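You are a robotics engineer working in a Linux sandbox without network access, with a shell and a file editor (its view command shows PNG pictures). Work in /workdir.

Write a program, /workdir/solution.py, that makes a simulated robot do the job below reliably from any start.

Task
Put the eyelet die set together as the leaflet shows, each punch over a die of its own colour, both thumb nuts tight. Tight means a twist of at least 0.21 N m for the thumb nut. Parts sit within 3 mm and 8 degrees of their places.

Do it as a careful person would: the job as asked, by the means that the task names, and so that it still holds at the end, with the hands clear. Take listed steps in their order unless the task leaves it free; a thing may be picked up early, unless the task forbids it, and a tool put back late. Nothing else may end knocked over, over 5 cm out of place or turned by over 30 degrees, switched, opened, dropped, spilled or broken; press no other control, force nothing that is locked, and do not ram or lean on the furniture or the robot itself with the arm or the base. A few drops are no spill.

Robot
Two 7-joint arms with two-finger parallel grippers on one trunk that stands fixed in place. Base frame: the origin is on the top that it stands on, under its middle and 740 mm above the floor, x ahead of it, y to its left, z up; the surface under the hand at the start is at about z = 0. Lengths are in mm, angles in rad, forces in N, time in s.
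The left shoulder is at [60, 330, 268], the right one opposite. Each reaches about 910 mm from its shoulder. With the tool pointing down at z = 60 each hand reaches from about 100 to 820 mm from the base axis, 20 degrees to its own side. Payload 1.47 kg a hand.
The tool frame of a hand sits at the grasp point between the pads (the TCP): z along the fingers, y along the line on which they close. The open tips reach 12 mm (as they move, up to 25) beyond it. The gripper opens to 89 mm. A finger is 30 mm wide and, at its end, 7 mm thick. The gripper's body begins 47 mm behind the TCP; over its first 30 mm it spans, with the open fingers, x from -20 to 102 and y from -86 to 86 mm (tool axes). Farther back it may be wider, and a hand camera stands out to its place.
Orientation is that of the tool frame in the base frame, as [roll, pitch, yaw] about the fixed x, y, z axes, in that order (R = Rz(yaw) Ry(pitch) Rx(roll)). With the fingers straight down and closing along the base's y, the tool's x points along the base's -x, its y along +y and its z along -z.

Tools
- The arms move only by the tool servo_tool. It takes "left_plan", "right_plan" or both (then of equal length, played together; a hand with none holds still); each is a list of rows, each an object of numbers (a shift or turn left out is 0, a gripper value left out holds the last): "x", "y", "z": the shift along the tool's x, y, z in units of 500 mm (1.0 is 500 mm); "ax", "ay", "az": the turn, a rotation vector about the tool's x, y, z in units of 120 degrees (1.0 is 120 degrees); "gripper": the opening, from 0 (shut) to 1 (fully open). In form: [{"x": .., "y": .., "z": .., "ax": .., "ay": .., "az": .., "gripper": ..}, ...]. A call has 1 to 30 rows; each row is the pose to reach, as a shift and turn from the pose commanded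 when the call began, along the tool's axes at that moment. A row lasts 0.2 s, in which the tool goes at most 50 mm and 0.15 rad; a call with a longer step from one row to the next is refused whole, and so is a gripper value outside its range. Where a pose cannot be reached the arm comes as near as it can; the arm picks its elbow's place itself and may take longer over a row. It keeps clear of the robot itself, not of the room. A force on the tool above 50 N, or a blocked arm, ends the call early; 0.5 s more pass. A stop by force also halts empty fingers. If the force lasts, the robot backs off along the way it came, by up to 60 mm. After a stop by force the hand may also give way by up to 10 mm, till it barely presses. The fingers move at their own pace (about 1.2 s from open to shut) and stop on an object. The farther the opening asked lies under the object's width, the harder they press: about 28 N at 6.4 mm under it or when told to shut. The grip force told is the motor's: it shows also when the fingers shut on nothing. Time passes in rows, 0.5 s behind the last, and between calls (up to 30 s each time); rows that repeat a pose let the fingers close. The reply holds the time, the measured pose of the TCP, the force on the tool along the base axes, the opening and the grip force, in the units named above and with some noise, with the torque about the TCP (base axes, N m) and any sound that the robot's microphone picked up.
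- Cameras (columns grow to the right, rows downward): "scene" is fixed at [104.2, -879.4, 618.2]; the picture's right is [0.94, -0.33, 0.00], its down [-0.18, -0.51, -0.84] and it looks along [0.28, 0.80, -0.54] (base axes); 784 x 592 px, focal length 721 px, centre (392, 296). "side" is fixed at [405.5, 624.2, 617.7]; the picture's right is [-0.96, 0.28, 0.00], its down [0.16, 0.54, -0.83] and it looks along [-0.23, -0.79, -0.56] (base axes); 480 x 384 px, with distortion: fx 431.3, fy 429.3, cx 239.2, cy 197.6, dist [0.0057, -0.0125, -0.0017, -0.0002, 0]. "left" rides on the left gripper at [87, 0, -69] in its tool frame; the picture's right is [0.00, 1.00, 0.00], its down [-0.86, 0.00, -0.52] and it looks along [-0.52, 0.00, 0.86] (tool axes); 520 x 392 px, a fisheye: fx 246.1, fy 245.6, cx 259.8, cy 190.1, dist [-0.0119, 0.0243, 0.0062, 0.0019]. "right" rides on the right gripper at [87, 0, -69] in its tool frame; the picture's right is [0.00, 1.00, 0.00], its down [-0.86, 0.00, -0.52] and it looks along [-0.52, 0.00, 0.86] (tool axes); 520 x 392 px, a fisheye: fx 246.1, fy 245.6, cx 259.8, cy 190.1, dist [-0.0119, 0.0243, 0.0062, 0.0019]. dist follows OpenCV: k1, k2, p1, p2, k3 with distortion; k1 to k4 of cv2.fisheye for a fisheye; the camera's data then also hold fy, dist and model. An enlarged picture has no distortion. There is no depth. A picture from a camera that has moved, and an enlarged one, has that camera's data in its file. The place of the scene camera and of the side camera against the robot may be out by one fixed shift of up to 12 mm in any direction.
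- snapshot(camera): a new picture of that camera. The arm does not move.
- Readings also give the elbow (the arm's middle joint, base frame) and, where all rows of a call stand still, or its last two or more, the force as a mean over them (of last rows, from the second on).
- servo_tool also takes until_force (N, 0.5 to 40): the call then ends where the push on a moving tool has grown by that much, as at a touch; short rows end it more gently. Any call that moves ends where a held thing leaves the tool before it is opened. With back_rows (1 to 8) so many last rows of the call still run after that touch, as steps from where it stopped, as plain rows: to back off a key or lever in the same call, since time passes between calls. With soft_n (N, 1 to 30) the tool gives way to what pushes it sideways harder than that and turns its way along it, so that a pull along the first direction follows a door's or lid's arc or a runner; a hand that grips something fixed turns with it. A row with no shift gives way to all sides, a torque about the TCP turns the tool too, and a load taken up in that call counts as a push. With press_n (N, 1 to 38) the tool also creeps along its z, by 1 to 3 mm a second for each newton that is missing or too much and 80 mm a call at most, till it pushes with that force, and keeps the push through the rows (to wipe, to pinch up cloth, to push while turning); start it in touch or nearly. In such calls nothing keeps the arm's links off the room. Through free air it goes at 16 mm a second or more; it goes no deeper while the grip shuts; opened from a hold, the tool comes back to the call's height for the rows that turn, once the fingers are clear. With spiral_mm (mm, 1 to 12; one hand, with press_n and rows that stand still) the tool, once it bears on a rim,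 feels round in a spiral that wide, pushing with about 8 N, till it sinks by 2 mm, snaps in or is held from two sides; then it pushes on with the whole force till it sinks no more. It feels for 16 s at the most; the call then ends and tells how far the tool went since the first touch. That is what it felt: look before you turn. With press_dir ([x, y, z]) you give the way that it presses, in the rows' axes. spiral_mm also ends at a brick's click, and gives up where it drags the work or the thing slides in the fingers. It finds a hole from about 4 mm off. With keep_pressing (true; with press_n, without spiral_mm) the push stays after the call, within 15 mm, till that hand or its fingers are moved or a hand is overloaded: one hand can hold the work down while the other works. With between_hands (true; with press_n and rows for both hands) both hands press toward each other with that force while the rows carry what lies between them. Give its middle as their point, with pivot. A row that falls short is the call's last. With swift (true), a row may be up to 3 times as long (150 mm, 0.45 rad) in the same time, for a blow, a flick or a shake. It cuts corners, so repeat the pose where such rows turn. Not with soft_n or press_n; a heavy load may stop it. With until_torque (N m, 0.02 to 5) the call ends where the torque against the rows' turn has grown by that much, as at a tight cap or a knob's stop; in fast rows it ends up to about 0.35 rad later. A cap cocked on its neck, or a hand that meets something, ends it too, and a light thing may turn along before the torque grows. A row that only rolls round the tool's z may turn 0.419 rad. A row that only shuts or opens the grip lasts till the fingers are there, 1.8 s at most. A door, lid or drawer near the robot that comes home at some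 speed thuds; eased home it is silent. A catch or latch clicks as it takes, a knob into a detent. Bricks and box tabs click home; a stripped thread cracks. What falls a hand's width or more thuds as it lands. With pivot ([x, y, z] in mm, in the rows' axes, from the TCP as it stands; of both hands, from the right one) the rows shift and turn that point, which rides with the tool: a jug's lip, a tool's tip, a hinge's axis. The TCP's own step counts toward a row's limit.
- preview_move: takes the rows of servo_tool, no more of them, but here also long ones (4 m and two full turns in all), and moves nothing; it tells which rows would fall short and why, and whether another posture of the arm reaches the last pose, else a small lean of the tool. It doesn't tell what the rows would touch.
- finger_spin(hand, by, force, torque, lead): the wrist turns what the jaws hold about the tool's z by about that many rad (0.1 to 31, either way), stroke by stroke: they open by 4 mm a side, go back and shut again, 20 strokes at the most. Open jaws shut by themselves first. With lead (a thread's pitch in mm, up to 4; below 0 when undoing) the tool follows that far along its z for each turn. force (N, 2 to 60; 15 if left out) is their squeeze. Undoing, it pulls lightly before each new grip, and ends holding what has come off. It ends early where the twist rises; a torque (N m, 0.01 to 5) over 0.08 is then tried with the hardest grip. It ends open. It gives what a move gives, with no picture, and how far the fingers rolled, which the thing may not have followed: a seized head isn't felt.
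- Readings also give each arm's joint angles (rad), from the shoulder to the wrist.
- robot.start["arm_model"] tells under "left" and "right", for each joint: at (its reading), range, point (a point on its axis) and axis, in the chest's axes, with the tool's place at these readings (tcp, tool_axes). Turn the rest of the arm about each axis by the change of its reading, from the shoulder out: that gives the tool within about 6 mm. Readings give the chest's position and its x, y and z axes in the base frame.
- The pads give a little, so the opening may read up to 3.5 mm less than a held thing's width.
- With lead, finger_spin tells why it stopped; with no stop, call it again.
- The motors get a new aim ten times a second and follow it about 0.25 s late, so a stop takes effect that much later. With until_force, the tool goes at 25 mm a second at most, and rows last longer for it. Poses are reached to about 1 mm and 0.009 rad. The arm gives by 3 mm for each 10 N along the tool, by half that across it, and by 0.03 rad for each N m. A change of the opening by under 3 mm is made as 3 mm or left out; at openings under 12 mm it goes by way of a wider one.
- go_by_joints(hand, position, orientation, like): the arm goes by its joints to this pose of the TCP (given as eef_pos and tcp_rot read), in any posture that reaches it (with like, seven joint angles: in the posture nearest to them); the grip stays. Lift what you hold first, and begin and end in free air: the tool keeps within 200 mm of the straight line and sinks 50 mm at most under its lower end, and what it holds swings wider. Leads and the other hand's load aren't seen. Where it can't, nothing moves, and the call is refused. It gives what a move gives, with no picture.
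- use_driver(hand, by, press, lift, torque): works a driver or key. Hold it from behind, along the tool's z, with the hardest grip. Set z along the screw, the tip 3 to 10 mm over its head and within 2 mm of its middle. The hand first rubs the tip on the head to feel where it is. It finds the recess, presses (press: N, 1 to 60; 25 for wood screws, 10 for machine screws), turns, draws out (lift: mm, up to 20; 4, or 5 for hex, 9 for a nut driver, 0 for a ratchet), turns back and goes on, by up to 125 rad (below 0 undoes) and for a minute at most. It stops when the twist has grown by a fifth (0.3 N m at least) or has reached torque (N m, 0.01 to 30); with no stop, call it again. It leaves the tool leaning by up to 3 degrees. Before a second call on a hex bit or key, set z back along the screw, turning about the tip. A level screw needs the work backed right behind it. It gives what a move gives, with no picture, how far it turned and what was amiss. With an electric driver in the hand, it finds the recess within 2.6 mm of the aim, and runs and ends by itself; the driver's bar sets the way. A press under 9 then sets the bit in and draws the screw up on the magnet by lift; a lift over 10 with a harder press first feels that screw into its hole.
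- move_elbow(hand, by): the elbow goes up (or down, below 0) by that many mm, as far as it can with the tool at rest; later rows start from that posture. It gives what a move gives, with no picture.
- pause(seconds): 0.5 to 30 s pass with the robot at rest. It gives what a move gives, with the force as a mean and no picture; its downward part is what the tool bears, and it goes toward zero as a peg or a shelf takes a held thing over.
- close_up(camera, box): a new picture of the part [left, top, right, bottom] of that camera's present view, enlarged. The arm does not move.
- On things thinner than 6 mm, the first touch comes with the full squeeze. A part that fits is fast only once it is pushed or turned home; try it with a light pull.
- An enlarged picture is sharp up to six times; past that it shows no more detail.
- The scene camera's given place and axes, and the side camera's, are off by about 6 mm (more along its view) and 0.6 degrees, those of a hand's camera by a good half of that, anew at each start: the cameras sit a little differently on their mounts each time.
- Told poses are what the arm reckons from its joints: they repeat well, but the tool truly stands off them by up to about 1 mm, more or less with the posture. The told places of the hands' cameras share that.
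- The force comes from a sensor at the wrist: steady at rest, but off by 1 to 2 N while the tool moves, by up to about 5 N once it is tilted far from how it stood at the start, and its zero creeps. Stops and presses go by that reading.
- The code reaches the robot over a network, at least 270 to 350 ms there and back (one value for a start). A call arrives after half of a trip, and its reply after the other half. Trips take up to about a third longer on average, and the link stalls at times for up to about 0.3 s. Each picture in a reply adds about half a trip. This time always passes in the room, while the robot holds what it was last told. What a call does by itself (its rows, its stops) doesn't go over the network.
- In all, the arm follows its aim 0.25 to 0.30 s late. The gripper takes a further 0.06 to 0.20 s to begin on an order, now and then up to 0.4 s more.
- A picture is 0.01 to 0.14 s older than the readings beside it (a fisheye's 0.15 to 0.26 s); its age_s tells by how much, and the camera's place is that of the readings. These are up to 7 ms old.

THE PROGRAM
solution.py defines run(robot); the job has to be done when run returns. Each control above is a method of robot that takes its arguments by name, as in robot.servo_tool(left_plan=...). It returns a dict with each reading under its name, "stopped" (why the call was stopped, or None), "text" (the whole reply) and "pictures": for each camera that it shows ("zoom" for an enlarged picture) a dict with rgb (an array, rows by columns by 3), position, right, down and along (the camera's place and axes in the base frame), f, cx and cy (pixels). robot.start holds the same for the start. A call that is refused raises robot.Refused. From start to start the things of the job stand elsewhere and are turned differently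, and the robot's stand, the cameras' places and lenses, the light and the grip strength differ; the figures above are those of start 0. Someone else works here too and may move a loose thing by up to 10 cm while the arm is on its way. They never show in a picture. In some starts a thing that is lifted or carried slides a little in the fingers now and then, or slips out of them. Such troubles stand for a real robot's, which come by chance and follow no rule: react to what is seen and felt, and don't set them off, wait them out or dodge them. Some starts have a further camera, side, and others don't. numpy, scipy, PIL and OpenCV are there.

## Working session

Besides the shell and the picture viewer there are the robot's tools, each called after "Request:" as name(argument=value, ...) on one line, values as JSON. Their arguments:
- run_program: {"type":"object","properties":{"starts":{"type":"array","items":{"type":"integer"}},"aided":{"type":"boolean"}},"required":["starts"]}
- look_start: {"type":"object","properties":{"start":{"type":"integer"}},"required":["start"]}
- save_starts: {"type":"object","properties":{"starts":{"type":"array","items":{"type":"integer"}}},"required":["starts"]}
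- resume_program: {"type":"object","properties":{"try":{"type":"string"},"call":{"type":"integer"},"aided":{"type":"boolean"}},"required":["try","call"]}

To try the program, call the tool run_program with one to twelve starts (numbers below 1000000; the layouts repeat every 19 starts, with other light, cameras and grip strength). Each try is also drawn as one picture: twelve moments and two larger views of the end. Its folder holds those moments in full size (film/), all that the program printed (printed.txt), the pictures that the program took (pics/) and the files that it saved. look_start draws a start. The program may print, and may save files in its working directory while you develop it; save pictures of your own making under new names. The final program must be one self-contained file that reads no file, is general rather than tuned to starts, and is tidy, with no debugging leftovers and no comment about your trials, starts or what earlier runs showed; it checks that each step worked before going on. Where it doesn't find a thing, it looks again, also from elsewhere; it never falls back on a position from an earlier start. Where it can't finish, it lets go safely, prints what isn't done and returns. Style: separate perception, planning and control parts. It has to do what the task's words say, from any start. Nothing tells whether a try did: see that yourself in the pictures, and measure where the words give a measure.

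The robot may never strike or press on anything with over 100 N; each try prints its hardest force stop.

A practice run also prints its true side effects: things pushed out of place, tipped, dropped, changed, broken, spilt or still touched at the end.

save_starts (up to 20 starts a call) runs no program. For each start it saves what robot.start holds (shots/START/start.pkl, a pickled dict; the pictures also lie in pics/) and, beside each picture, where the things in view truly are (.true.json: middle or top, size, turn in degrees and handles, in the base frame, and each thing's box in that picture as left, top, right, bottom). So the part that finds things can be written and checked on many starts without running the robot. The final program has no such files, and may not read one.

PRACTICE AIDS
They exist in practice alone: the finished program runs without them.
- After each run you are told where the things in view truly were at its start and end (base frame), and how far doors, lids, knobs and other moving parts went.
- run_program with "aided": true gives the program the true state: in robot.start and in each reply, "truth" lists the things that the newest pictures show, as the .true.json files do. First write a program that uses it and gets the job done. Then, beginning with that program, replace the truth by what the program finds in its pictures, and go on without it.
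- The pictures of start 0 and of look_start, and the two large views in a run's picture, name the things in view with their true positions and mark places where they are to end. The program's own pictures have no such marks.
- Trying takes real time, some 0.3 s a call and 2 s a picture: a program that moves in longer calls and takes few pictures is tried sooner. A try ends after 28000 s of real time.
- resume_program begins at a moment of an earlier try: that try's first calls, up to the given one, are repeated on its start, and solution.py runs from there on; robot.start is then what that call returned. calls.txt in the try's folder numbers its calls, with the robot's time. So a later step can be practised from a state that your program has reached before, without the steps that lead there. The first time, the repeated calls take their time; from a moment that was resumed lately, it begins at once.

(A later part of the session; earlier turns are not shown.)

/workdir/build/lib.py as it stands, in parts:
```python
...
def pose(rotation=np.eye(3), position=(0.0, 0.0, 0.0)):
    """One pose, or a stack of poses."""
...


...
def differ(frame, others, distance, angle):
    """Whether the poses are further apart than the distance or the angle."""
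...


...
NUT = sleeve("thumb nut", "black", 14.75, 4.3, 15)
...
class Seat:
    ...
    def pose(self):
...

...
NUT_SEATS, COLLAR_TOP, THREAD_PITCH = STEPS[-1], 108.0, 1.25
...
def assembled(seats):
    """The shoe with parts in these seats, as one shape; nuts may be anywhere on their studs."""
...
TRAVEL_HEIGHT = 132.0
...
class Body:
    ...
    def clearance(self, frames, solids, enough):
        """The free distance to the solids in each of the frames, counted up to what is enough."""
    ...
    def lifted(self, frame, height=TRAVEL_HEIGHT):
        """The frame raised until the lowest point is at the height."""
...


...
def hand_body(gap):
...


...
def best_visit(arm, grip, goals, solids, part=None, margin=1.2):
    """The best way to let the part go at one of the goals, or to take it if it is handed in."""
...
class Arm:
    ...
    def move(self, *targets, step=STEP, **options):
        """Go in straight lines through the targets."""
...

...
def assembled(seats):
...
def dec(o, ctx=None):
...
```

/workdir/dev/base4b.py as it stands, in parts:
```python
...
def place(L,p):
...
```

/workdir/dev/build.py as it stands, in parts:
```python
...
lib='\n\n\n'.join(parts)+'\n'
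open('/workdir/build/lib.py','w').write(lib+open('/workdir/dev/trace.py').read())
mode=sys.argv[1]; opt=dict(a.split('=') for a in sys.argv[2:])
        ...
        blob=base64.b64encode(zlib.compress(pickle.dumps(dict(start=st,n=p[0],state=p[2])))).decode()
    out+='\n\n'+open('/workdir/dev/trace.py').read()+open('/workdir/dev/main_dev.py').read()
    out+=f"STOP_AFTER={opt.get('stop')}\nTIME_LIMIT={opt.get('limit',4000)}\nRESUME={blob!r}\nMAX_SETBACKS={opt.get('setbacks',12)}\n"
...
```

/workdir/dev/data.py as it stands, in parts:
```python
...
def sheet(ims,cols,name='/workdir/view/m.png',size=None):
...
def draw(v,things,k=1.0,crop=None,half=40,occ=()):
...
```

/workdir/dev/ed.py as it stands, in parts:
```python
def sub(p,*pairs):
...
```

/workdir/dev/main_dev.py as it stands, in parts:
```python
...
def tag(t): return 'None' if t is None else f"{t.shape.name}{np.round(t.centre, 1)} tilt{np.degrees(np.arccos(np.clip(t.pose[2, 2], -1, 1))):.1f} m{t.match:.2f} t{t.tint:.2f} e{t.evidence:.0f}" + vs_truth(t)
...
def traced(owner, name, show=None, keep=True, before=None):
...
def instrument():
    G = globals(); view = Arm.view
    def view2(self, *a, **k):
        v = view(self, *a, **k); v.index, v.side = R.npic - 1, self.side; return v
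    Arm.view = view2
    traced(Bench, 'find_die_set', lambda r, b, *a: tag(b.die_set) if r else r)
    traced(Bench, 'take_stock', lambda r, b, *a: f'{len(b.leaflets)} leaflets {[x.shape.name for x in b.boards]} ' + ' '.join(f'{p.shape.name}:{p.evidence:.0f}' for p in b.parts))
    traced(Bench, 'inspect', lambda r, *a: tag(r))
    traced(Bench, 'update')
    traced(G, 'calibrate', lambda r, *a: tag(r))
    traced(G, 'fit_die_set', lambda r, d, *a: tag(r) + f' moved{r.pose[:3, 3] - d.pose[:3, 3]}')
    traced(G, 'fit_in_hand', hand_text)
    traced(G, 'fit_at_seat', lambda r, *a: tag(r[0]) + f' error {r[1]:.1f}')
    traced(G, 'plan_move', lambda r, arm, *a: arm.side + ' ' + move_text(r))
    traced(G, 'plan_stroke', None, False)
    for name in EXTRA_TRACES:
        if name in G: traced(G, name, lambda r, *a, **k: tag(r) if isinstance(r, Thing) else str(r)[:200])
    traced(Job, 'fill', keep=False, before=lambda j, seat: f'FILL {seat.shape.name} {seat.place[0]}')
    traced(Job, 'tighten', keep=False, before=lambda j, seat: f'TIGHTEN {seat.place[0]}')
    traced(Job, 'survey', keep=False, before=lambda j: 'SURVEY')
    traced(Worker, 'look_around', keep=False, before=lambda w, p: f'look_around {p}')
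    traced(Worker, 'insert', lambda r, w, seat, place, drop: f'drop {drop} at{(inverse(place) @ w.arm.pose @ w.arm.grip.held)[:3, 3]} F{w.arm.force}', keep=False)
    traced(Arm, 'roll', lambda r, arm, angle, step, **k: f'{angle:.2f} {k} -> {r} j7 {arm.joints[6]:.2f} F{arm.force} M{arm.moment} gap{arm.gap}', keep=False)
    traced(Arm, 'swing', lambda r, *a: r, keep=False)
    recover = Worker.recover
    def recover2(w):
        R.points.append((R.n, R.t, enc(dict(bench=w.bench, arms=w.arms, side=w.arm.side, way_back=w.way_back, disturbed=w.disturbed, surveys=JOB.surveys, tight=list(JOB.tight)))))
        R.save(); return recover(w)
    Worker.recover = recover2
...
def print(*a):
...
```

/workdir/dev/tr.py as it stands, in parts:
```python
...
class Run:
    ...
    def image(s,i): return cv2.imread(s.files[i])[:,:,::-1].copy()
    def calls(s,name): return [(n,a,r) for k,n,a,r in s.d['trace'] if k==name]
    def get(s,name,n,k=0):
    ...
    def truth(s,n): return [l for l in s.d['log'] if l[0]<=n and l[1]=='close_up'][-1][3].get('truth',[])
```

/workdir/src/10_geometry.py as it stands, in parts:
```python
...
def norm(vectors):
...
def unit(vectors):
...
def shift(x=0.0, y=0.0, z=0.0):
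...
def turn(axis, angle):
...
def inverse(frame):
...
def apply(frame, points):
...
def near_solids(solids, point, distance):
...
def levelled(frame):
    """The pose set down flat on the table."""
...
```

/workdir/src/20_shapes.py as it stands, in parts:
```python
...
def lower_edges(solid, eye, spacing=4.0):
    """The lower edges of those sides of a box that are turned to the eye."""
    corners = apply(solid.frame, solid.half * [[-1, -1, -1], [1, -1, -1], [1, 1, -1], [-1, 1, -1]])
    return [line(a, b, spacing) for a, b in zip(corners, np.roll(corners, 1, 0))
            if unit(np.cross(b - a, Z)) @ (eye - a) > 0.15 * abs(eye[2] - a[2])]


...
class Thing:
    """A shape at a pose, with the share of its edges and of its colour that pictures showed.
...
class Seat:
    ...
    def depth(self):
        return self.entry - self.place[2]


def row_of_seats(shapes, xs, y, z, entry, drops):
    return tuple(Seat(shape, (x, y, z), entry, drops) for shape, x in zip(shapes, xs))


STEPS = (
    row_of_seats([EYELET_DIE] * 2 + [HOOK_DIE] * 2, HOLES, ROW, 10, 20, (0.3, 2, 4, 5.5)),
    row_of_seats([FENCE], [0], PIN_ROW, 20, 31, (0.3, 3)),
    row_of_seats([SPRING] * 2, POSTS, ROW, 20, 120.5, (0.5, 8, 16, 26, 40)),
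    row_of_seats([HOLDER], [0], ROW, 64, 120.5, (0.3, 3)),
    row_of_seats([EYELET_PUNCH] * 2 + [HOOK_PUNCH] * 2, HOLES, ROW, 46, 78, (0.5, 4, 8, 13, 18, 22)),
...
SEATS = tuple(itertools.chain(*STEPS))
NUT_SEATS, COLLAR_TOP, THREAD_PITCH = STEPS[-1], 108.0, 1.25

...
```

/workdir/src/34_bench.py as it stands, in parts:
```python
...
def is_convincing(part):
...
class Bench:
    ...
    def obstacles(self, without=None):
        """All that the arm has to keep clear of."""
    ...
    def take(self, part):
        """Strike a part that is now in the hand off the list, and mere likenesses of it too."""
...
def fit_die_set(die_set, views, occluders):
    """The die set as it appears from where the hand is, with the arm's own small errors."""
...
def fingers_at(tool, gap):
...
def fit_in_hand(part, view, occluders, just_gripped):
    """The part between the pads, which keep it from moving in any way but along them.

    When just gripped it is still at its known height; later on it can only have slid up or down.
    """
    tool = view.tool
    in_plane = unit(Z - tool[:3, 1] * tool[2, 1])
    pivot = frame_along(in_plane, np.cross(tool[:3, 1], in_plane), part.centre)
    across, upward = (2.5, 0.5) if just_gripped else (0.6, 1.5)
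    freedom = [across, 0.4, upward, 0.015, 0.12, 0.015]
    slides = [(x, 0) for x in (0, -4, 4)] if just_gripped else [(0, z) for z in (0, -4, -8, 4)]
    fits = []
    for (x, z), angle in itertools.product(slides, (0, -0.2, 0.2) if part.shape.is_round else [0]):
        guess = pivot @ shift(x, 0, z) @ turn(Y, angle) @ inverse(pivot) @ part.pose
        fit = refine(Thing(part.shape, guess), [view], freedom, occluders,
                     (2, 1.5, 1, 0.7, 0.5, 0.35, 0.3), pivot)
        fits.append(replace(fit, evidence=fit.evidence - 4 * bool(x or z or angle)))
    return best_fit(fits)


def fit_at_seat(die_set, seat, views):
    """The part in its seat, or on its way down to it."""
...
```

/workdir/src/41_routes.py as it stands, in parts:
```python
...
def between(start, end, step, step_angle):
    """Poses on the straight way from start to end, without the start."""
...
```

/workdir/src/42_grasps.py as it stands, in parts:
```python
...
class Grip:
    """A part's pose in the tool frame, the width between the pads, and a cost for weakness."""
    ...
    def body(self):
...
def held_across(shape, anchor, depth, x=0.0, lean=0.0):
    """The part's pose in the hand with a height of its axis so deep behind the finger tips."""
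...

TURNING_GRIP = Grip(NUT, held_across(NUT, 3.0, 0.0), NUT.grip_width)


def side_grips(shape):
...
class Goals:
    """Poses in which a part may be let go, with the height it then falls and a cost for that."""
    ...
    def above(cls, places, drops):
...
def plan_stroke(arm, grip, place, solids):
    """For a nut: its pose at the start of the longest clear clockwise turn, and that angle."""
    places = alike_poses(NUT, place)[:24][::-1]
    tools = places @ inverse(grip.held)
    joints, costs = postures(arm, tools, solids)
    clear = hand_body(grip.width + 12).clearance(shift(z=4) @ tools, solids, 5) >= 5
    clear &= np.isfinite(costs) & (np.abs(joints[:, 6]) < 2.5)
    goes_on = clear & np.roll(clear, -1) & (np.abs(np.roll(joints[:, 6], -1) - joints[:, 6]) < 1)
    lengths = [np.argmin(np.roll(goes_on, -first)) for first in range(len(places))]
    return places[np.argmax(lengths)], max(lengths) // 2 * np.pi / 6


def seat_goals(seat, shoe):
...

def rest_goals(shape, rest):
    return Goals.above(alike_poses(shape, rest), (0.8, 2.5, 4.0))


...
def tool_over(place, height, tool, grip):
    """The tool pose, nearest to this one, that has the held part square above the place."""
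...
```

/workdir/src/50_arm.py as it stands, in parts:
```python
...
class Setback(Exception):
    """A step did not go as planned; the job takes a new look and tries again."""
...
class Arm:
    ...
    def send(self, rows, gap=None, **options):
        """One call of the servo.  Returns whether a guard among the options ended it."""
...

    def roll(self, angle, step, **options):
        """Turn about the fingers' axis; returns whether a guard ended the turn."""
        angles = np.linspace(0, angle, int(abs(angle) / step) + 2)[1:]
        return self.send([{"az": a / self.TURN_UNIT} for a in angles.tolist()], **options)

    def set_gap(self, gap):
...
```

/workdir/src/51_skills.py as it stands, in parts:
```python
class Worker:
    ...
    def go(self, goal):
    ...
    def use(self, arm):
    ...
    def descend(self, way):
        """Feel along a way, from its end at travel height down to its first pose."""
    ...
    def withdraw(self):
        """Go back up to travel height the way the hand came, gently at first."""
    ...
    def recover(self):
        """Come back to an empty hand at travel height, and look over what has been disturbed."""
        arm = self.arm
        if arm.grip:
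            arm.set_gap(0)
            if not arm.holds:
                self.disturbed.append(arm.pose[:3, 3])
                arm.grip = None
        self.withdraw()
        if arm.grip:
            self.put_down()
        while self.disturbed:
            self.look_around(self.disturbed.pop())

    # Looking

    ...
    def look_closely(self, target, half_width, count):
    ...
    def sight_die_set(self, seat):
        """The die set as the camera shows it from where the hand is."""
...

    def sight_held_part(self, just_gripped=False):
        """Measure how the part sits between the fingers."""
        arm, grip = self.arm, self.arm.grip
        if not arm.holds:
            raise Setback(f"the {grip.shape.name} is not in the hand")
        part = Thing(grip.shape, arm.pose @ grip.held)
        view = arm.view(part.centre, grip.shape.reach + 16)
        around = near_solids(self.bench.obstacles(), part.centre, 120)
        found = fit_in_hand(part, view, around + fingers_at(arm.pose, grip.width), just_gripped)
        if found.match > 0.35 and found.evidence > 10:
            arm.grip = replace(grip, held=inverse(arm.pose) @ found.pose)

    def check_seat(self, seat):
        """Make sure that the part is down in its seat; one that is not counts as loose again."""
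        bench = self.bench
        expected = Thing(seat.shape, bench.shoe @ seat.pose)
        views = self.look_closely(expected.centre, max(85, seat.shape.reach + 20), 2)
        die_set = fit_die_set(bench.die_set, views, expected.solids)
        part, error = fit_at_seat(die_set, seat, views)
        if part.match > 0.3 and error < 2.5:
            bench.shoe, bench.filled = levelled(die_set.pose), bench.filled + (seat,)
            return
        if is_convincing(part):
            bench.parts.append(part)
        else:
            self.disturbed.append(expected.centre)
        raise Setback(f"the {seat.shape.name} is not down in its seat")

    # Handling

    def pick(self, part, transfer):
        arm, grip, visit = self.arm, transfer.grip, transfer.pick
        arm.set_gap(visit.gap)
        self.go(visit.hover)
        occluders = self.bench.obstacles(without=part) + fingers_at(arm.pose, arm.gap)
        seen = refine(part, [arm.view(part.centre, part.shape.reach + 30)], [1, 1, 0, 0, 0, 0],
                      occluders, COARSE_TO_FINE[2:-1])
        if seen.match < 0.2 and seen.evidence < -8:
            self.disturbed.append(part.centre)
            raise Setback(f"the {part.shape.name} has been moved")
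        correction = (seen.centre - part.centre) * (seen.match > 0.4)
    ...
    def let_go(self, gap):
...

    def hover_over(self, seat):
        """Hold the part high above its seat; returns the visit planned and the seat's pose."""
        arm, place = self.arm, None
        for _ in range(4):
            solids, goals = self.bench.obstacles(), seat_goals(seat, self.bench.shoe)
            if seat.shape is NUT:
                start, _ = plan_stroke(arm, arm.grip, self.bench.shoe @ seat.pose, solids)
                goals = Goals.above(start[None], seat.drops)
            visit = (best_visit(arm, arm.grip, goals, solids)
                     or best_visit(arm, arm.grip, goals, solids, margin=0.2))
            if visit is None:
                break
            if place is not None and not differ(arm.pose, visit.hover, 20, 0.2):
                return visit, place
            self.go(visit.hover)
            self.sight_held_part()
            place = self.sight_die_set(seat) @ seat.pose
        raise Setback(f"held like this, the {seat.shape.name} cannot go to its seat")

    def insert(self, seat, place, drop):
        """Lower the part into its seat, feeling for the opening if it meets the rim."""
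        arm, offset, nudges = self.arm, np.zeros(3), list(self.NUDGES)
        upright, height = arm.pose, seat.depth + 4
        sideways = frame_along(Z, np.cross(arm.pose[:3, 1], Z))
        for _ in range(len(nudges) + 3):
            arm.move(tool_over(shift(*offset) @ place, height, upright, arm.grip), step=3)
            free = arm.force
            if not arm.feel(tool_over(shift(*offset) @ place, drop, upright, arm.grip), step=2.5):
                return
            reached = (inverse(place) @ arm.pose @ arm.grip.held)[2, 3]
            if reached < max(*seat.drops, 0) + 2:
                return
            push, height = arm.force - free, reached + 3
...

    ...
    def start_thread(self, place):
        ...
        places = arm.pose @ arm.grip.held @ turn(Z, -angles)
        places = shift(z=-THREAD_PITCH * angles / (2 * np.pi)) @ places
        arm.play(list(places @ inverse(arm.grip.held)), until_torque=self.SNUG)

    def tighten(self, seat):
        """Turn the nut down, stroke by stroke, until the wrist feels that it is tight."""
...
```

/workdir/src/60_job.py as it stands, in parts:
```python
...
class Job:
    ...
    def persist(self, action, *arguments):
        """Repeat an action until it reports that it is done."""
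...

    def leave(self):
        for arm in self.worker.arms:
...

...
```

```bash
cd /workdir; cat > /tmp/e1.py <<'EOF'
import sys; sys.path.insert(0,'/workdir/dev')
from ed import *
sub('src/20_shapes.py',("unit(np.cross(b - a, Z))","unit(np.cross(Z, b - a))"))
sub('src/34_bench.py',
("""    slides = [(x, 0) for x in (0, -4, 4)] if just_gripped else [(0, z) for z in (0, -4, -8, 4)]
    fits = []
    for (x, z), angle in itertools.product(slides, (0, -0.2, 0.2) if part.shape.is_round else [0]):
""","""    xs, angles = ((0, -4, 4), (0, -0.2, 0.2)) if part.shape.is_round else (range(-18, 19, 6), [0])
    slides = [(x, 0) for x in xs] if just_gripped else [(0, z) for z in (0, -4, -8, 4)]
    fits = []
    for (x, z), angle in itertools.product(slides, angles):
"""))
sub('src/50_arm.py',
('''    def roll(self, angle, step, **options):
        """Turn about the fingers' axis; returns whether a guard ended the turn."""
        angles = np.linspace(0, angle, int(abs(angle) / step) + 2)[1:]
        return self.send([{"az": a / self.TURN_UNIT} for a in angles.tolist()], **options)
''','''    def screw(self, angle, step, **options):
        """Follow a thread along the fingers' axis; returns whether a guard ended the turn."""
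        angles = np.linspace(0, angle, int(abs(angle) / step) + 2)[1:].tolist()
        return self.send([{"az": a / self.TURN_UNIT, "z": a * THREAD_LEAD / self.SHIFT_UNIT}
                          for a in angles], **options)
'''))
sub('src/20_shapes.py',
("NUT_SEATS, COLLAR_TOP, THREAD_PITCH = STEPS[-1], 108.0, 1.25",
 "NUT_SEATS, COLLAR_TOP, THREAD_LEAD = STEPS[-1], 108.0, 1.25 / (2 * np.pi)"),
('''        return self.entry - self.place[2]
''','''        return self.entry - self.place[2]

    @property
    def screwed_down(self):
        """For the seat at which a nut starts: where it ends."""
        return replace(self, place=(*self.place[:2], COLLAR_TOP))
'''))
between('src/51_skills.py','    def sight_held_part(','    # Handling','''    def sight_held_part(self, just_gripped=False):
        """Measure how the part sits between the fingers; returns how well the picture matches."""
        arm, grip = self.arm, self.arm.grip
        if not arm.holds:
            raise Setback(f"the {grip.shape.name} is not in the hand")
        part = Thing(grip.shape, arm.pose @ grip.held)
        view = arm.view(part.centre, grip.shape.reach + 16)
        around = near_solids(self.bench.obstacles(), part.centre, 120)
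        found = fit_in_hand(part, view, around + fingers_at(arm.pose, grip.width), just_gripped)
        if found.match > 0.35 and found.evidence > 10:
            arm.grip = replace(grip, held=inverse(arm.pose) @ found.pose)
        return found.match

    def sight_seat(self, seat):
        """The part at the seat as close views show it, and its pose seen from its place."""
        bench = self.bench
        expected = Thing(seat.shape, bench.shoe @ seat.pose)
        views = self.look_closely(expected.centre, max(85, seat.shape.reach + 20), 2)
        die_set = fit_die_set(bench.die_set_without(seat), views, expected.solids)
        if die_set.match > 0.3:
            bench.shoe = levelled(die_set.pose)
        part = fit_at_seat(die_set, seat, views)
        return part, inverse(die_set.pose @ seat.pose) @ part.pose

    def check_seat(self, seat):
        """Make sure that the part is down in its seat; one that is not counts as loose again."""
        part, offset = self.sight_seat(seat)
        error = norm(apply(offset, seat.shape.middle) - seat.shape.middle) + 10 * norm(offset[:2, 2])
        if part.match > 0.3 and error < 2.5:
            self.bench.filled += (seat,)
            return
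        if is_convincing(part):
            self.bench.parts.append(part)
        else:
            self.disturbed.append(part.centre)
        raise Setback(f"the {seat.shape.name} is not down in its seat")

    def nut_height(self, seat):
        """How far the nut stands above its place on the collar."""
        nut, offset = self.sight_seat(seat.screwed_down)
        if nut.match < 0.3:
            self.disturbed.append(nut.centre)
            raise Setback("the nut is not to be seen on its stud")
        return offset[2, 3]

''')
sub('src/51_skills.py',
('''        arm.set_gap(0)
        if abs(arm.gap - grip.width) > 3:
            arm.set_gap(visit.gap)
            arm.troubles.append(visit.tool)
            self.disturbed.append(part.centre)
            raise Setback(f"the fingers did not close on the {part.shape.name}")
        arm.grip = grip
        self.bench.take(part)
        self.sight_held_part(just_gripped=True)
        self.withdraw()
''','''        arm.set_gap(0)
        arm.grip, least_match = grip, 0.0 if part.shape.is_round else 0.45
        self.bench.take(part)
        if not arm.holds or self.sight_held_part(just_gripped=True) < least_match:
            arm.troubles.append(visit.tool)
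            self.disturbed.append(part.centre)
            self.let_go(visit.gap)
            raise Setback(f"the fingers did not get a good hold of the {part.shape.name}")
        self.withdraw()
'''),
('''            visit = (best_visit(arm, arm.grip, goals, solids)
                     or best_visit(arm, arm.grip, goals, solids, margin=0.2))
''','''            visit = (best_visit(arm, arm.grip, goals, solids)
                     or best_visit(arm, arm.grip, goals, solids, margin=0.2))
'''),
("places = shift(z=-THREAD_PITCH * angles / (2 * np.pi)) @ places","places = shift(z=-THREAD_LEAD * angles) @ places"))
EOF
python3 /tmp/e1.py; cat dev/ed.py; grep -n "def lifted" -A12 src/*.py; grep -n "def postures" -A32 src/41_routes.py; grep -n "def levelled" -A6 src/10_geometry.py
```

```text
def sub(p,*pairs):
    p='/workdir/'+p; s=open(p).read()
    for a,b in pairs:
        assert s.count(a)==1,(p,a,s.count(a)); s=s.replace(a,b)
    open(p,'w').write(s)
def between(p,a,b,new):
    p='/workdir/'+p; s=open(p).read(); i=s.index(a); j=s.index(b,i+1) if b else len(s)
    open(p,'w').write(s[:i]+new+s[j:])
src/41_routes.py:27:    def lifted(self, frame, height=TRAVEL_HEIGHT):
src/41_routes.py-28-        """The frame raised until the lowest point is at the height."""
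src/41_routes.py-29-        lowest = np.min(apply(frame, self.spheres[:, :3])[:, 2] - self.spheres[:, 3])
src/41_routes.py-30-        return shift(z=max(0.0, height - lowest)) @ frame
src/41_routes.py-31-
src/41_routes.py-32-
src/41_routes.py-33-@functools.lru_cache(maxsize=None)
src/41_routes.py-34-def hand_body(gap):
src/41_routes.py-35-    return Body(hand_spheres(gap))
src/41_routes.py-36-
src/41_routes.py-37-
src/41_routes.py-38-def between(start, end, step, step_angle):
src/41_routes.py-39-    """Poses on the straight way from start to end, without the start."""
61:def postures(arm, tools, solids):
62-    """Joint angles for the tool poses, and a cost for each, counted like seconds.
63-
64-    The cost is infinite out of reach.  It is high where the arm is folded up, stretched out,
65-    rolled to its end or hemmed in, and near poses that have led to trouble.
66-    """
67-    if not len(tools):
68-        return np.zeros((0, 7)), np.zeros(0)
69-    joints, reached = arm.kinematics.solve(tools)
70-    folded = np.maximum(-0.9 - joints[:, 1], 0) + ramp(joints[:, 3], 2.9, 3.15) ** 2
71-    stretched = np.maximum(1.0 - joints[:, 3], 0)
72-    costs = 10 * (folded + stretched) + 5 * np.maximum(np.abs(joints[:, 6]) - 2.2, 0)
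73-    for troubled in arm.troubles:
74-        costs += 12 * ~differ(troubled, tools, 25, 0.35)
75-    room = hand_body(40).clearance(tools, arm.kinematics.other_arm, 60)
76-    reached &= (room > 0) & (forearm_clearance(arm, joints, solids) > 8)
77-    return joints, np.where(reached, costs + 12 * ramp(room, 60, 0), np.inf)
78-
79-
80-@dataclass
81-class Route:
82-    postures: np.ndarray
83-    tools: np.ndarray
84-    clearance: float
85-
86-
87-def detours(start, goal, body):
88-    """Lists of stops between two poses: none, higher up, and by the middle of the bench."""
89-    yield []
90-    for height in (170, 240):
91-        yield [body.lifted(start, height), body.lifted(goal, height)]
92-    for x, facing in itertools.product((330, 260, 400), (goal, start)):
93-        hub = frame_along(-Z, facing[:3, 0], (x, 0.25 * (start[1, 3] + goal[1, 3]), 270))
161:def levelled(frame):
162-    """The pose set down flat on the table."""
163-    return frame_along(Z, frame[:3, 0], frame[:3, 3] * [1, 1, 0])
```

```bash
cd /workdir; cat > /tmp/e2.py <<'EOF'
import sys; sys.path.insert(0,'/workdir/dev')
from ed import *
sub('src/51_skills.py',
('''        arm.grip, least_match = grip, 0.0 if part.shape.is_round else 0.45
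        self.bench.take(part)
        if not arm.holds or self.sight_held_part(just_gripped=True) < least_match:
''','''        arm.grip, least_match = grip, 0.0 if part.shape.is_round else 0.45
        if arm.holds:
            self.bench.take(part)
        if not arm.holds or self.sight_held_part(just_gripped=True) < least_match:
'''))
between('src/51_skills.py','    def hover_over(','    def insert(','''    def hover_over(self, seat):
        """Hold the part high above its seat; returns the visit planned and the seat's pose."""
        arm, place = self.arm, None
        for _ in range(4):
            visit = plan_seating(arm, seat, self.bench, as_it_is=place is not None)
            if visit is None:
                break
            if place is not None and not differ(arm.pose, visit.hover, 20, 0.2):
                return visit, place
            self.go(visit.hover)
            self.sight_held_part()
            place = self.sight_die_set(seat) @ seat.pose
        raise Setback(f"held like this, the {seat.shape.name} cannot go to its seat")

''')
between('src/51_skills.py','    def tighten(',None,'''    def reach_for_nut(self, seat):
        """Put the open fingers of the better placed hand around the nut.

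        Returns the angle by which that hand can turn from there.
        """
        place, solids = self.bench.shoe @ seat.screwed_down.pose, self.bench.obstacles()
        strokes = {arm: plan_stroke(arm, TURNING_GRIP, place, solids) for arm in self.arms}
        arm = max(strokes, key=lambda arm: min(strokes[arm][1], 2.0) + 0.1 * (arm is self.arm))
        start, stroke = strokes[arm]
        if stroke < 1:
            raise Setback("there is no room to turn the nut")
        self.use(arm)
        arm.set_gap(TURNING_GAP)
        self.go(arm.body.lifted(start @ inverse(TURNING_GRIP.held), TRAVEL_HEIGHT + 10))
        place = self.sight_die_set(seat) @ seat.screwed_down.pose
        self.descend([tool_over(place, 0.0, arm.pose, TURNING_GRIP), arm.pose])
        return stroke

    def turn_nut(self, angle, step, torque):
        """One stroke and the way back.  Returns whether the torque ended it, and how far it went."""
        arm, start, wrist = self.arm, self.arm.pose, self.arm.joints[6]
        arm.set_gap(0)
        if abs(arm.gap - NUT.grip_width) > 3:
            arm.set_gap(TURNING_GAP)
            raise Setback("the fingers did not close on the nut")
        ended = arm.screw(angle, step, until_torque=torque)
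        turned = abs(arm.joints[6] - wrist)
        arm.set_gap(TURNING_GAP)
        arm.screw(-np.sign(angle) * turned, 0.4)
        arm.move(start)
        return ended, turned

    def run_nut(self, seat, distance):
        """Run the nut down its stud by the distance, or until it is snug."""
        stroke, angle = self.reach_for_nut(seat), distance / THREAD_LEAD
        count = int(angle / stroke) + 1
        for _ in range(count):
            if self.turn_nut(angle / count, 0.3, self.SNUG)[0]:
                break
        self.withdraw()
''')
sub('src/42_grasps.py',
('''TURNING_GRIP = Grip(NUT, held_across(NUT, 3.0, 0.0), NUT.grip_width)
''','''TURNING_GRIP = Grip(NUT, held_across(NUT, 3.0, 0.0), NUT.grip_width)
TURNING_GAP = NUT.grip_width + 12
'''),
("hand_body(grip.width + 12).clearance(shift(z=4) @ tools, solids, 5)","hand_body(TURNING_GAP).clearance(shift(z=4) @ tools, solids, 5)"),
('''def rest_goals(''','''def plan_seating(arm, seat, bench, as_it_is):
    """How to let the held part go in its seat; if so wished, without turning it any more."""
    grip, solids, place = arm.grip, bench.obstacles(), bench.shoe @ seat.pose
    anyhow = seat_goals(seat, bench.shoe)
    if seat.shape is NUT:
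        anyhow = Goals.above(plan_stroke(arm, grip, place, solids)[0][None], seat.drops)
    unturned = Goals.above(tool_over(place, 0.0, arm.pose, grip)[None] @ grip.held, seat.drops)
    return (as_it_is and best_visit(arm, grip, unturned, solids)
            or best_visit(arm, grip, anyhow, solids)
            or best_visit(arm, grip, anyhow, solids, margin=0.2))


def rest_goals('''))
sub('src/34_bench.py',
('''    @property
    def standing(self):''','''    def die_set_without(self, seat):
        others = tuple(other for other in self.filled
                       if other.shape is not seat.shape or other.place[0] != seat.place[0])
        return Thing(assembled(others), self.shoe)

    @property
    def standing(self):'''))
between('src/60_job.py','    def tighten(','    def leave(','''    def run_down(self, seat):
        """Bring the nut nearer to its collar; returns whether it is just clear of it."""
        height = self.worker.nut_height(seat)
        if height > 1.6:
            self.worker.run_nut(seat, height - 1.1)
        return height <= 1.6

    def tighten(self, seat):
        self.worker.tighten(seat)
        self.tight.add(seat)
        return True

    def work(self):
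        if not self.persist(self.survey):
            return
        for step in STEPS:
            for seat in step * 2:
                if seat not in self.bench.filled:
                    self.persist(self.fill, seat)
            if any(seat not in self.bench.filled for seat in step):
                return
        first, second = NUT_SEATS
        if self.persist(self.run_down, first) and self.persist(self.run_down, second):
            for seat in (second, first, second):
                self.persist(self.tighten, seat)

''')
sub('dev/main_dev.py',
("lambda r, *a: tag(r[0]) + f' error {r[1]:.1f}')","lambda r, d, seat, *a: tag(r) + f' at{(inverse(d.pose @ seat.pose) @ r.pose)[:3, 3]}')"),
("traced(Arm, 'roll',","traced(Job, 'run_down', keep=False, before=lambda j, seat: f'RUN DOWN {seat.place[0]}')\n    traced(Arm, 'screw',"))
EOF
python3 /tmp/e2.py; python3 dev/build.py lib
cat > dev/t_nut.py <<'EOF'
from tr import *
for name in sys.argv[1:]:
    R=Run(name)
    for n,a,r in R.calls('fit_at_seat'):
        (d,seat,V)=S.dec(a,R)[0]
        if seat.shape is not S.NUT: continue
        t0=time.time()
        d2=S.fit_die_set(d,V,S.Thing(S.NUT,d.pose@seat.screwed_down.pose).solids)
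        p=S.fit_at_seat(d2,seat.screwed_down,V)
        print(name,n,(S.inverse(d2.pose@seat.screwed_down.pose)@p.pose)[:3,3],'m',round(p.match,2),round(p.evidence),'die m',round(d2.match,2),round(time.time()-t0,1))
EOF
cd dev; ./par.sh t_nut.py 029_start13 029_start17; ./par.sh t_dieset.py 029_start13 029_start17
```

```text
029_start13 644 [-0.22  0.25  5.17] m 0.69 154 die m 0.66 2.3
029_start13 678 [-0.1   0.7   5.46] m 0.7 145 die m 0.72 2.3
029_start17 586 [ 0.34 -0.22  8.1 ] m 0.61 123 die m 0.66 2.2
029_start17 623 [0.34 0.6  6.56] m 0.69 153 die m 0.8 2.3
029_start13 1 38 old [ 0.48 -0.92 -0.12  0.75] [0.99 0.42 0.41 0.1 ] new [ 0.41 -0.94 -0.09  0.74] [0.74 0.45 0.42 0.1 ] match min [0.5  0.56] e min [246.96 246.96]
029_start13 2 17 old [ 0.48 -1.04 -0.26  0.69] [0.53 0.38 0.58 0.12] new [ 0.53 -1.03 -0.28  0.71] [0.33 0.38 0.56 0.11] match min [0.62 0.62] e min [507.46 617.11]
029_start17 1 42 old [-0.17 -0.48  0.16 -0.17] [0.39 0.4  0.33 0.12] new [-0.2  -0.48  0.15 -0.16] [0.38 0.4  0.35 0.12] match min [0.49 0.51] e min [186.34 186.22]
029_start17 2 17 old [-0.11 -0.63  0.26 -0.12] [0.21 0.34 0.53 0.08] new [-0.12 -0.64  0.27 -0.13] [0.22 0.33 0.56 0.07] match min [0.65 0.65] e min [521.11 520.54]
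```

```bash
cd /workdir/dev; cat data.py; cat ../src/31_fit.py; grep -n "def plan_looks" -A45 ../src/41_routes.py
```

```text
import pickle, glob, cv2, numpy as np, sys
sys.path.insert(0,'/workdir/build')
np.set_printoptions(suppress=True,precision=2,linewidth=200)
def folder(n): return glob.glob(f'/workdir/runs/02[012]_start{n}')[0]
def load(f):
    """record, and its pictures each with the last readings"""
    if isinstance(f,int): f=folder(f)
    d=pickle.load(open(f+'/rec.pkl','rb')); files=sorted(glob.glob(f+'/pics/*_zoom.png'),key=lambda p:int(p.split('/')[-1].split('_')[0])); pics=[]; last=d['start']
    for k,(name,kw,r) in enumerate(d['log']):
        if not isinstance(r,dict): continue
        if name=='close_up':
            p=dict(r['pictures']['zoom']); p['file']=files[len(pics)] if len(pics)<len(files) else None; p['side']=kw['camera']; p['read']=last; p['call']=k; pics.append(p)
        elif 'right_eef_pos' in r: last=r
    d['pics']=pics
    return d
def rgb(p):
    if 'rgb' not in p: p['rgb']=cv2.imread(p['file'])[:,:,::-1].copy()
    return p
def sheet(ims,cols,name='/workdir/view/m.png',size=None):
    if size: ims=[cv2.resize(i,None,fx=size/max(i.shape[:2]),fy=size/max(i.shape[:2]),interpolation=cv2.INTER_AREA if size<max(i.shape[:2]) else cv2.INTER_CUBIC) for i in ims]
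    h=max(i.shape[0] for i in ims); w=max(i.shape[1] for i in ims); rows=(len(ims)+cols-1)//cols
    M=np.zeros((rows*h,cols*w,3),np.uint8)
    for k,i in enumerate(ims): M[(k//cols)*h:(k//cols)*h+i.shape[0],(k%cols)*w:(k%cols)*w+i.shape[1]]=i if i.ndim==3 else i[...,None]
    cv2.imwrite(name,M[:,:,::-1])
import lib as S
def tool_of(p):
    r=p['read']; s=p['side']
    return S.pose(S.Rotation.from_euler('xyz',r[s+'_tcp_rot']).as_matrix(),r[s+'_eef_pos'])
def views_of(d,mounts=None):
    mounts=mounts or dict(left=np.eye(4),right=np.eye(4)); out=[]; cams={s:S.Camera(mounts[s]) for s in mounts}
    for p,t in zip(d['pics'],d['extra']):
        v=S.View(rgb(p),tool_of(p),cams[p['side']],380 if t[0]=='survey' else 300); v.tag=t[0]; v.side=p['side']; v.rgb=p['rgb']; out.append(v)
    for s in cams: cams[s].balance([v for v in out if v.side==s and v.tag=='survey'])
    return out,mounts
def truth(d,name): return [t for t in d['start']['truth'] if t['name']==name]
def flat(t): return S.shift(t['centre'][0],t['centre'][1],t['foot_top_z'][0])@S.turn(S.Z,np.radians(t['yaw']))
def draw(v,things,k=1.0,crop=None,half=40,occ=()):
    im=v.rgb; off=np.zeros(2)
    if crop is not None:
        c=S.apply(S.inverse(v.camera),crop); u=v.project(c); h=half*v.focal/c[2]; k=k/(2*h); off=u-h
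        im=cv2.warpAffine(im,np.array([[k,0,-off[0]*k],[0,k,-off[1]*k]]),(int(round(2*h*k)),)*2,flags=cv2.INTER_CUBIC)
    else: im=cv2.warpAffine(im,np.array([[k,0,0],[0,k,0]],float),tuple(int(x) for x in v.size*k),flags=cv2.INTER_CUBIC)
    for t in things:
        T=S.inverse(v.camera)@t.pose; e=t.shape.outline(S.inverse(T)[:3,3])
        e=e[~S.hidden(occ,v.camera[:3,3],S.apply(t.pose,e[:,:3]),-.4)]
        for u in (v.project(S.apply(T,e[:,:3]))-off)*k:
            if np.abs(u).max()<3000: cv2.circle(im,tuple(int(x) for x in u*16),10,(255,0,255),-1,cv2.LINE_AA,4)
    return im
def calibrated(n):
    d=load(n); V,M=views_of(d,pickle.load(open('/workdir/build/mounts.pkl','rb'))[n]); return d,V
def ortho(v,x0,x1,y0,y1,z,k=2,T=np.eye(4),step=20):
    """rows: x downward, columns: y rightward"""
    xs=np.arange(x0,x1,1/k); ys=np.arange(y0,y1,1/k); P=S.apply(T,S.grid(xs,ys,[z])).reshape(len(xs),len(ys),3)
    u=v.project(S.apply(S.inverse(v.camera),P)).astype(np.float32); im=cv2.remap(v.rgb,u,None,cv2.INTER_CUBIC)
    for x in range(int(np.ceil(x0/step))*step,int(x1),step):
        r=int((x-x0)*k); cv2.line(im,(0,r),(8,r),(255,255,0)); cv2.putText(im,str(x),(10,r+4),0,.35,(255,255,0))
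    for y in range(int(np.ceil(y0/step))*step,int(y1),step):
        c=int((y-y0)*k); cv2.line(im,(c,0),(c,8),(255,255,0)); cv2.putText(im,str(y),(c-10,20),0,.35,(255,255,0))
    return im
def nearest(V,p,n=1,tag='survey'):
    return sorted([v for v in V if v.tag==tag],key=lambda v:S.norm(v.camera[:2,3]-p[:2]))[:n]
def crowding(places, pieces):
    """For each piece of edge in a picture, given in mm: how many of them run along there."""
    ways, headings = places[:, None] - places, unit(pieces)
    along = dot(ways, headings)
    nearness = np.exp(-0.5 * (along ** 2 / 1.5 ** 2 + (dot(ways, ways) - along ** 2) / 0.8 ** 2))
    return np.maximum(1, (nearness * (headings @ headings.T) ** 4) @ norm(pieces) / 3.8)


def edge_errors(thing, view, occluders, reach, pivot):
    """How far the thing's edges lie from the picture's.

    Returns the errors in mm, their weights, the edges' seen lengths, and the errors' slopes
    against a twist of the thing about the pivot and against a twist of the camera.
    """
    to_camera = inverse(view.camera) @ thing.pose
    edges = thing.shape.outline(inverse(to_camera)[:3, 3])
    edges = edges[view.shows(view.project(apply(to_camera, edges[:, :3])))]
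    edges = edges[~hidden(occluders, view.eye, apply(thing.pose, edges[:, :3]), -0.4)]
    if not len(edges):
        return np.zeros(0), np.zeros(0), np.zeros(0), np.zeros((0, 12))
    points = apply(to_camera, edges[:, :3])
    pixels, scale = view.project(points), view.focal / points[:, 2]
    pieces = view.project(points + rotate(to_camera, edges[:, 3:])) - pixels
    normals, lengths = unit(pieces[:, ::-1] * [-1, 1]), norm(pieces) / scale
    if thing.shape.is_round:
        lengths /= crowding(pixels / scale.mean(), pieces / scale.mean())
    offsets, clear = view.nearest_edges(pixels, normals, max(0.8, reach * scale.mean()))
    slope = np.c_[normals, -dot(normals, points[:, :2]) / points[:, 2]]
    to_pivot = inverse(pivot) @ view.camera
    own = rotate(to_pivot, slope)
    slopes = [own, np.cross(apply(to_pivot, points), own), -slope, -np.cross(points, slope)]
    return offsets / scale, clear, lengths, np.hstack(slopes)


def colours_seen(thing, view, occluders):
    points = apply(thing.pose, thing.shape.core)
    pixels = view.pixels(points)
    seen = view.shows(pixels) & ~hidden(occluders, view.eye, points, -0.4)
    return view.colour_at(thing.shape.colour, pixels[seen])


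def colour_weight(shape):
    """How many mm of edge one point of the right colour is worth."""
    return (50 if shape.is_round else 300) / len(shape.core)


def refine(thing, views, freedom, occluders, reaches, pivot=None, mount=None):
    """The thing moved onto the edges in the pictures, looking less far for them each time.

    The freedom is how far it may be expected to shift along and turn about the pivot's axes, by
    default the base's axes at its centre.  A camera mount that is handed in, and that the views
    share, is corrected along with it.
    """
    thing = Thing(thing.shape, thing.pose)
    pivot = pose(position=thing.centre) if pivot is None else pivot
    spread = np.r_[freedom, np.repeat([4.0, 0.008], 3) * (mount is not None)]
    moved = np.zeros(12)
    for reach in reaches:
        measured = [edge_errors(thing, view, occluders, reach, pivot) for view in views]
        errors, clear, lengths, slopes = map(np.concatenate, zip(*measured))
        slopes *= spread
        trust, step = clear * np.minimum(lengths, 2) / (2 * reach) ** 2, np.zeros(12)
        for _ in range(3):
            weighted = slopes.T * trust / (1 + ((errors - slopes @ step) / reach) ** 2) ** 2
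            step = np.linalg.solve(weighted @ slopes + np.eye(12), weighted @ errors - moved)
        moved += step
        thing.pose = pivot @ from_twist((step * spread)[:6]) @ inverse(pivot) @ thing.pose
        if mount is not None:
            mount[:] = mount @ from_twist((step * spread)[6:])
    found = clear * np.exp(-0.5 * ((errors - slopes @ step) / (0.1 + reaches[-1])) ** 2)
    thing.match = found @ lengths / max(lengths.sum(), 1e-6)
    tints = np.concatenate([colours_seen(thing, view, occluders) for view in views])
    thing.tint = tints.mean() if len(tints) else 0.0
    thing.evidence = (found - 0.35) @ lengths + colour_weight(thing.shape) * (tints - 0.5).sum()
    return thing
136:def plan_looks(arm, target, distance, count, solids, body, varied=False):
137-    """Tool poses for pictures of the target from well separated directions, in a handy order.
138-
139-    Varied pictures also differ in the turn of the hand.
140-    """
141-    tools, sights = camera_poses(target, distance, (0.0, 0.24, 0.48, 0.7))
142-    usable = body.clearance(tools, solids + [HEADROOM], 25) > 18
143-    usable &= ~out_of_sight(target, tools, solids)
144-    tools, sights = tools[usable], sights[usable]
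145-    joints, costs = postures(arm, tools, solids)
146-    slant = np.arccos(sights[:, 2])
147-    costs += 6 * slant if count == 1 else 8 * np.maximum(slant - 0.5, 0)
148-    chosen, posture = [], arm.joints
149-    while len(chosen) < count and np.isfinite(costs).any():
150-        best = np.argmin(costs + effort(joints, posture))
151-        chosen.append(tools[best])
152-        posture = joints[best]
153-        costs[sights @ sights[best] > np.cos(0.44)] = np.inf
154-        if varied:
155-            costs[np.abs(joints[:, 6] - posture[6]) < 0.9] = np.inf
156-    return chosen
```

```bash
cd /workdir/dev; cat > /tmp/n1.py <<'EOF'
import sys; sys.path.insert(0,'/workdir/dev')
from tr import *
ims=[]
for name in ('029_start13','029_start17'):
    R=Run(name)
    for n,a,r in R.calls('fit_at_seat'):
        (d,seat,V)=S.dec(a,R)[0]
        if seat.shape is not S.NUT: continue
        d2=S.fit_die_set(d,V,S.Thing(S.NUT,d.pose@seat.screwed_down.pose).solids)
        p=S.fit_at_seat(d2,seat.screwed_down,V)
        for v in V:
            v.rgb=R.image(v.index)
            print(name,n,'slant',np.degrees(np.arccos(S.unit(v.eye-p.centre)[2])))
            im=draw(v,[p],400,p.centre-5*S.Z,28)
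            ims.append(im)
sheet(ims,4)
EOF
python3 /tmp/n1.py
```

```text
029_start13 644 slant 13.694468829975301
029_start13 644 slant 13.709965594756984
029_start13 678 slant 13.499174013248146
029_start13 678 slant 13.997130338781433
029_start17 586 slant 26.865799499680186
029_start17 586 slant 0.8843633213185979
029_start17 623 slant 13.078375355799825
029_start17 623 slant 12.911338206068965
```

View /workdir/view/m.png

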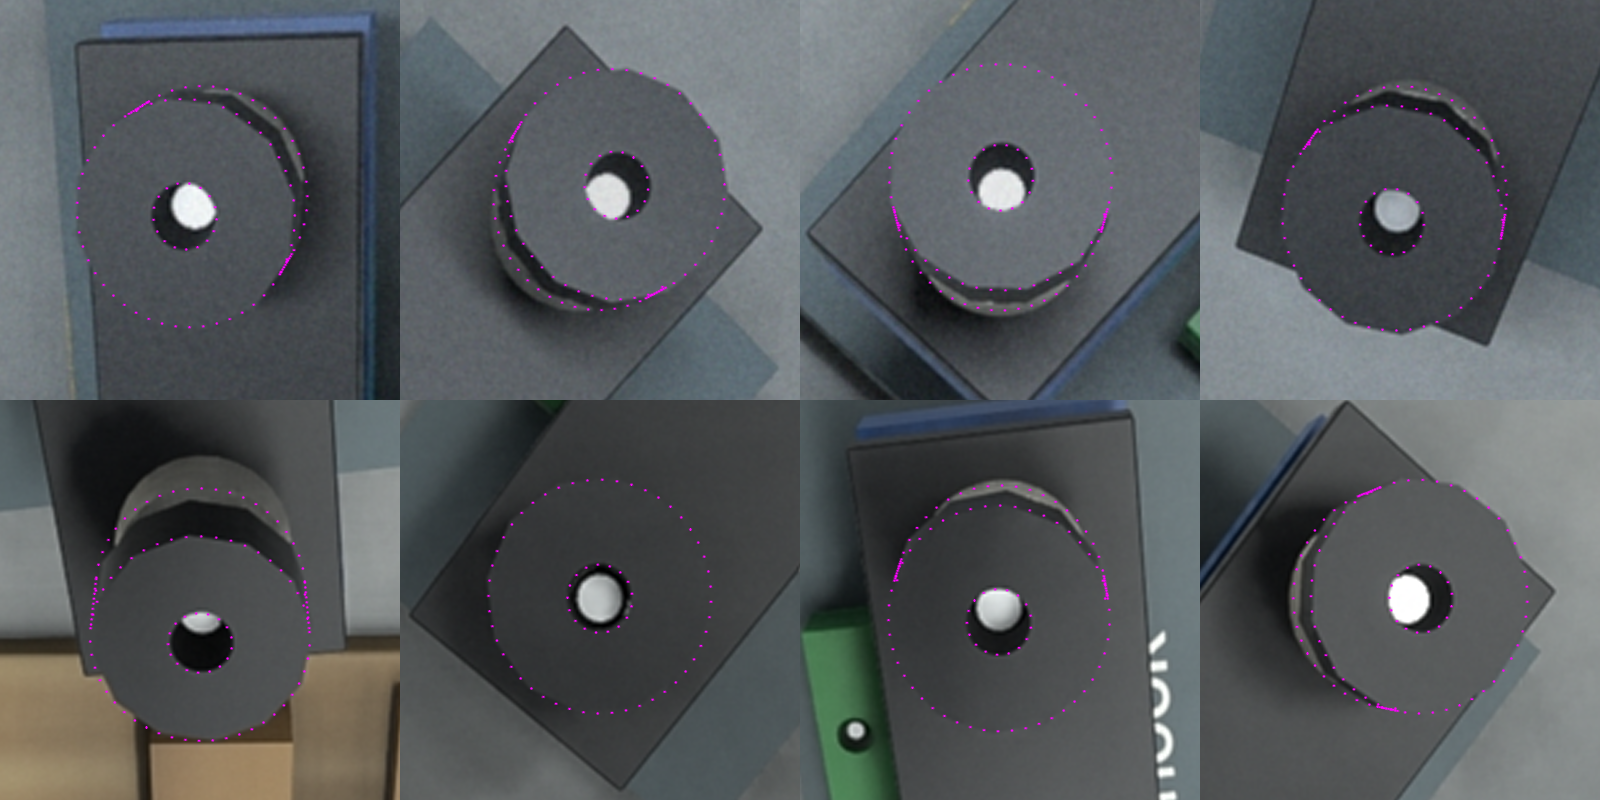

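```bash
cd /workdir/dev; python3 -c "
from tr import *
for name,ns in (('029_start13',(644,682,730,763)),('029_start17',(586,627,675,703))):
    r=Run(name)
    for n in ns:
        print(name,n,[(t['name'][:8],t['centre'][2],t.get('tilt'),t.get('foot_top_z')) for t in r.truth(n) if t['name'] in('nylon collar','striker plate','die shoe','punch holder') or 'nut' in t['name']])
    print({t['name'] for t in r.start['truth']})
    for n,l in r.log.items():
        if n in (637,638,667,668,579,580,613,614) and l[1]=='servo_tool':
            p=l[2].get('left_plan') or l[2].get('right_plan'); print(n,len(p),np.degrees(p[-1].get('az',0)*2*np.pi/3),l[3]['stopped'])
"; cat ../runs/029_start17/printed.txt | tail -5; ls ../runs/029_start17/film
```

```text
029_start13 644 [('die shoe', 60.0, 0, [0.0, 121.0]), ('nylon co', 103.0, 0, [98.0, 108.0]), ('nylon co', 103.0, 0, [98.0, 108.0]), ('punch ho', 71.0, 0, [64.0, 78.0]), ('striker ', 94.0, 0, [90.0, 98.0])]
029_start13 682 [('die shoe', 60.0, 0, [0.0, 121.0]), ('nylon co', 103.0, 0, [98.0, 108.0]), ('nylon co', 103.0, 0, [98.0, 108.0]), ('punch ho', 71.0, 0, [64.0, 78.0]), ('striker ', 94.0, 0, [90.0, 98.0])]
029_start13 730 [('die shoe', 60.0, 0, [0.0, 121.0]), ('nylon co', 109.0, 2, [104.0, 115.0]), ('nylon co', 101.0, 3, [96.0, 107.0]), ('punch ho', 71.0, 0, [64.0, 78.0]), ('striker ', 96.0, 3, [87.0, 105.0])]
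029_start13 763 [('die shoe', 60.0, 0, [0.0, 121.0]), ('nylon co', 108.0, 2, [103.0, 114.0]), ('nylon co', 102.0, 2, [96.0, 107.0]), ('punch ho', 71.0, 0, [64.0, 78.0]), ('striker ', 96.0, 2, [88.0, 104.0])]
{'eyelet die', 'hook punch', 'striker plate', 'edge fence', 'nylon collar', 'eyelet punch', 'die shoe', 'punch holder', 'hook die', 'die spring'}
579 1 0.0 None
580 4 0.0 None
613 10 -47.301184437679595 None
637 30 -153.7325145873005 None
638 9 61.708455774708966 None
667 30 -153.7333284050573 None
668 9 62.05128690044596 None
029_start17 586 [('die shoe', 60.0, 0, [0.0, 121.0]), ('nylon co', 103.0, 0, [98.0, 108.0]), ('nylon co', 103.0, 0, [98.0, 108.0]), ('punch ho', 71.0, 0, [64.0, 78.0]), ('striker ', 94.0, 0, [90.0, 98.0])]
029_start17 627 [('die shoe', 60.0, 0, [0.0, 121.0]), ('nylon co', 103.0, 0, [98.0, 108.0]), ('nylon co', 103.0, 0, [98.0, 108.0]), ('punch ho', 71.0, 0, [64.0, 78.0]), ('striker ', 94.0, 0, [90.0, 98.0])]
029_start17 675 [('die shoe', 60.0, 0, [0.0, 121.0]), ('nylon co', 109.0, 2, [104.0, 115.0]), ('nylon co', 101.0, 3, [96.0, 107.0]), ('punch ho', 71.0, 0, [64.0, 78.0]), ('striker ', 96.0, 3, [87.0, 105.0])]
029_start17 703 [('die shoe', 60.0, 0, [0.0, 121.0]), ('nylon co', 108.0, 2, [102.0, 113.0]), ('nylon co', 102.0, 2, [96.0, 107.0]), ('punch ho', 71.0, 0, [64.0, 78.0]), ('striker ', 96.0, 2, [88.0, 104.0])]
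{'eyelet die', 'hook punch', 'striker plate', 'edge fence', 'nylon collar', 'eyelet punch', 'die shoe', 'punch holder', 'hook die', 'die spring'}
579 30 -153.73453297964954 None
580 9 61.926142691824374 None
613 30 -153.73387260350034 None
614 9 61.9359735307683 None
637 12 -267.915065003173 None
638 1 -2.4063855799597547 None
667 12 -267.57129032609447 None
668 1 -1.0311836968118793 None
[1051 #520] Trying again: held like this, the collar cannot go to its seat
filled 17 tight 2 t 1482.1 calls 715 cpu 286 real 2163
00_0s.png
01_45s.png
02_99s.png
03_168s.png
04_240s.png
05_340s.png
06_533s.png
07_732s.png
08_905s.png
09_1064s.png
10_1313s.png
11_1482s.png
```

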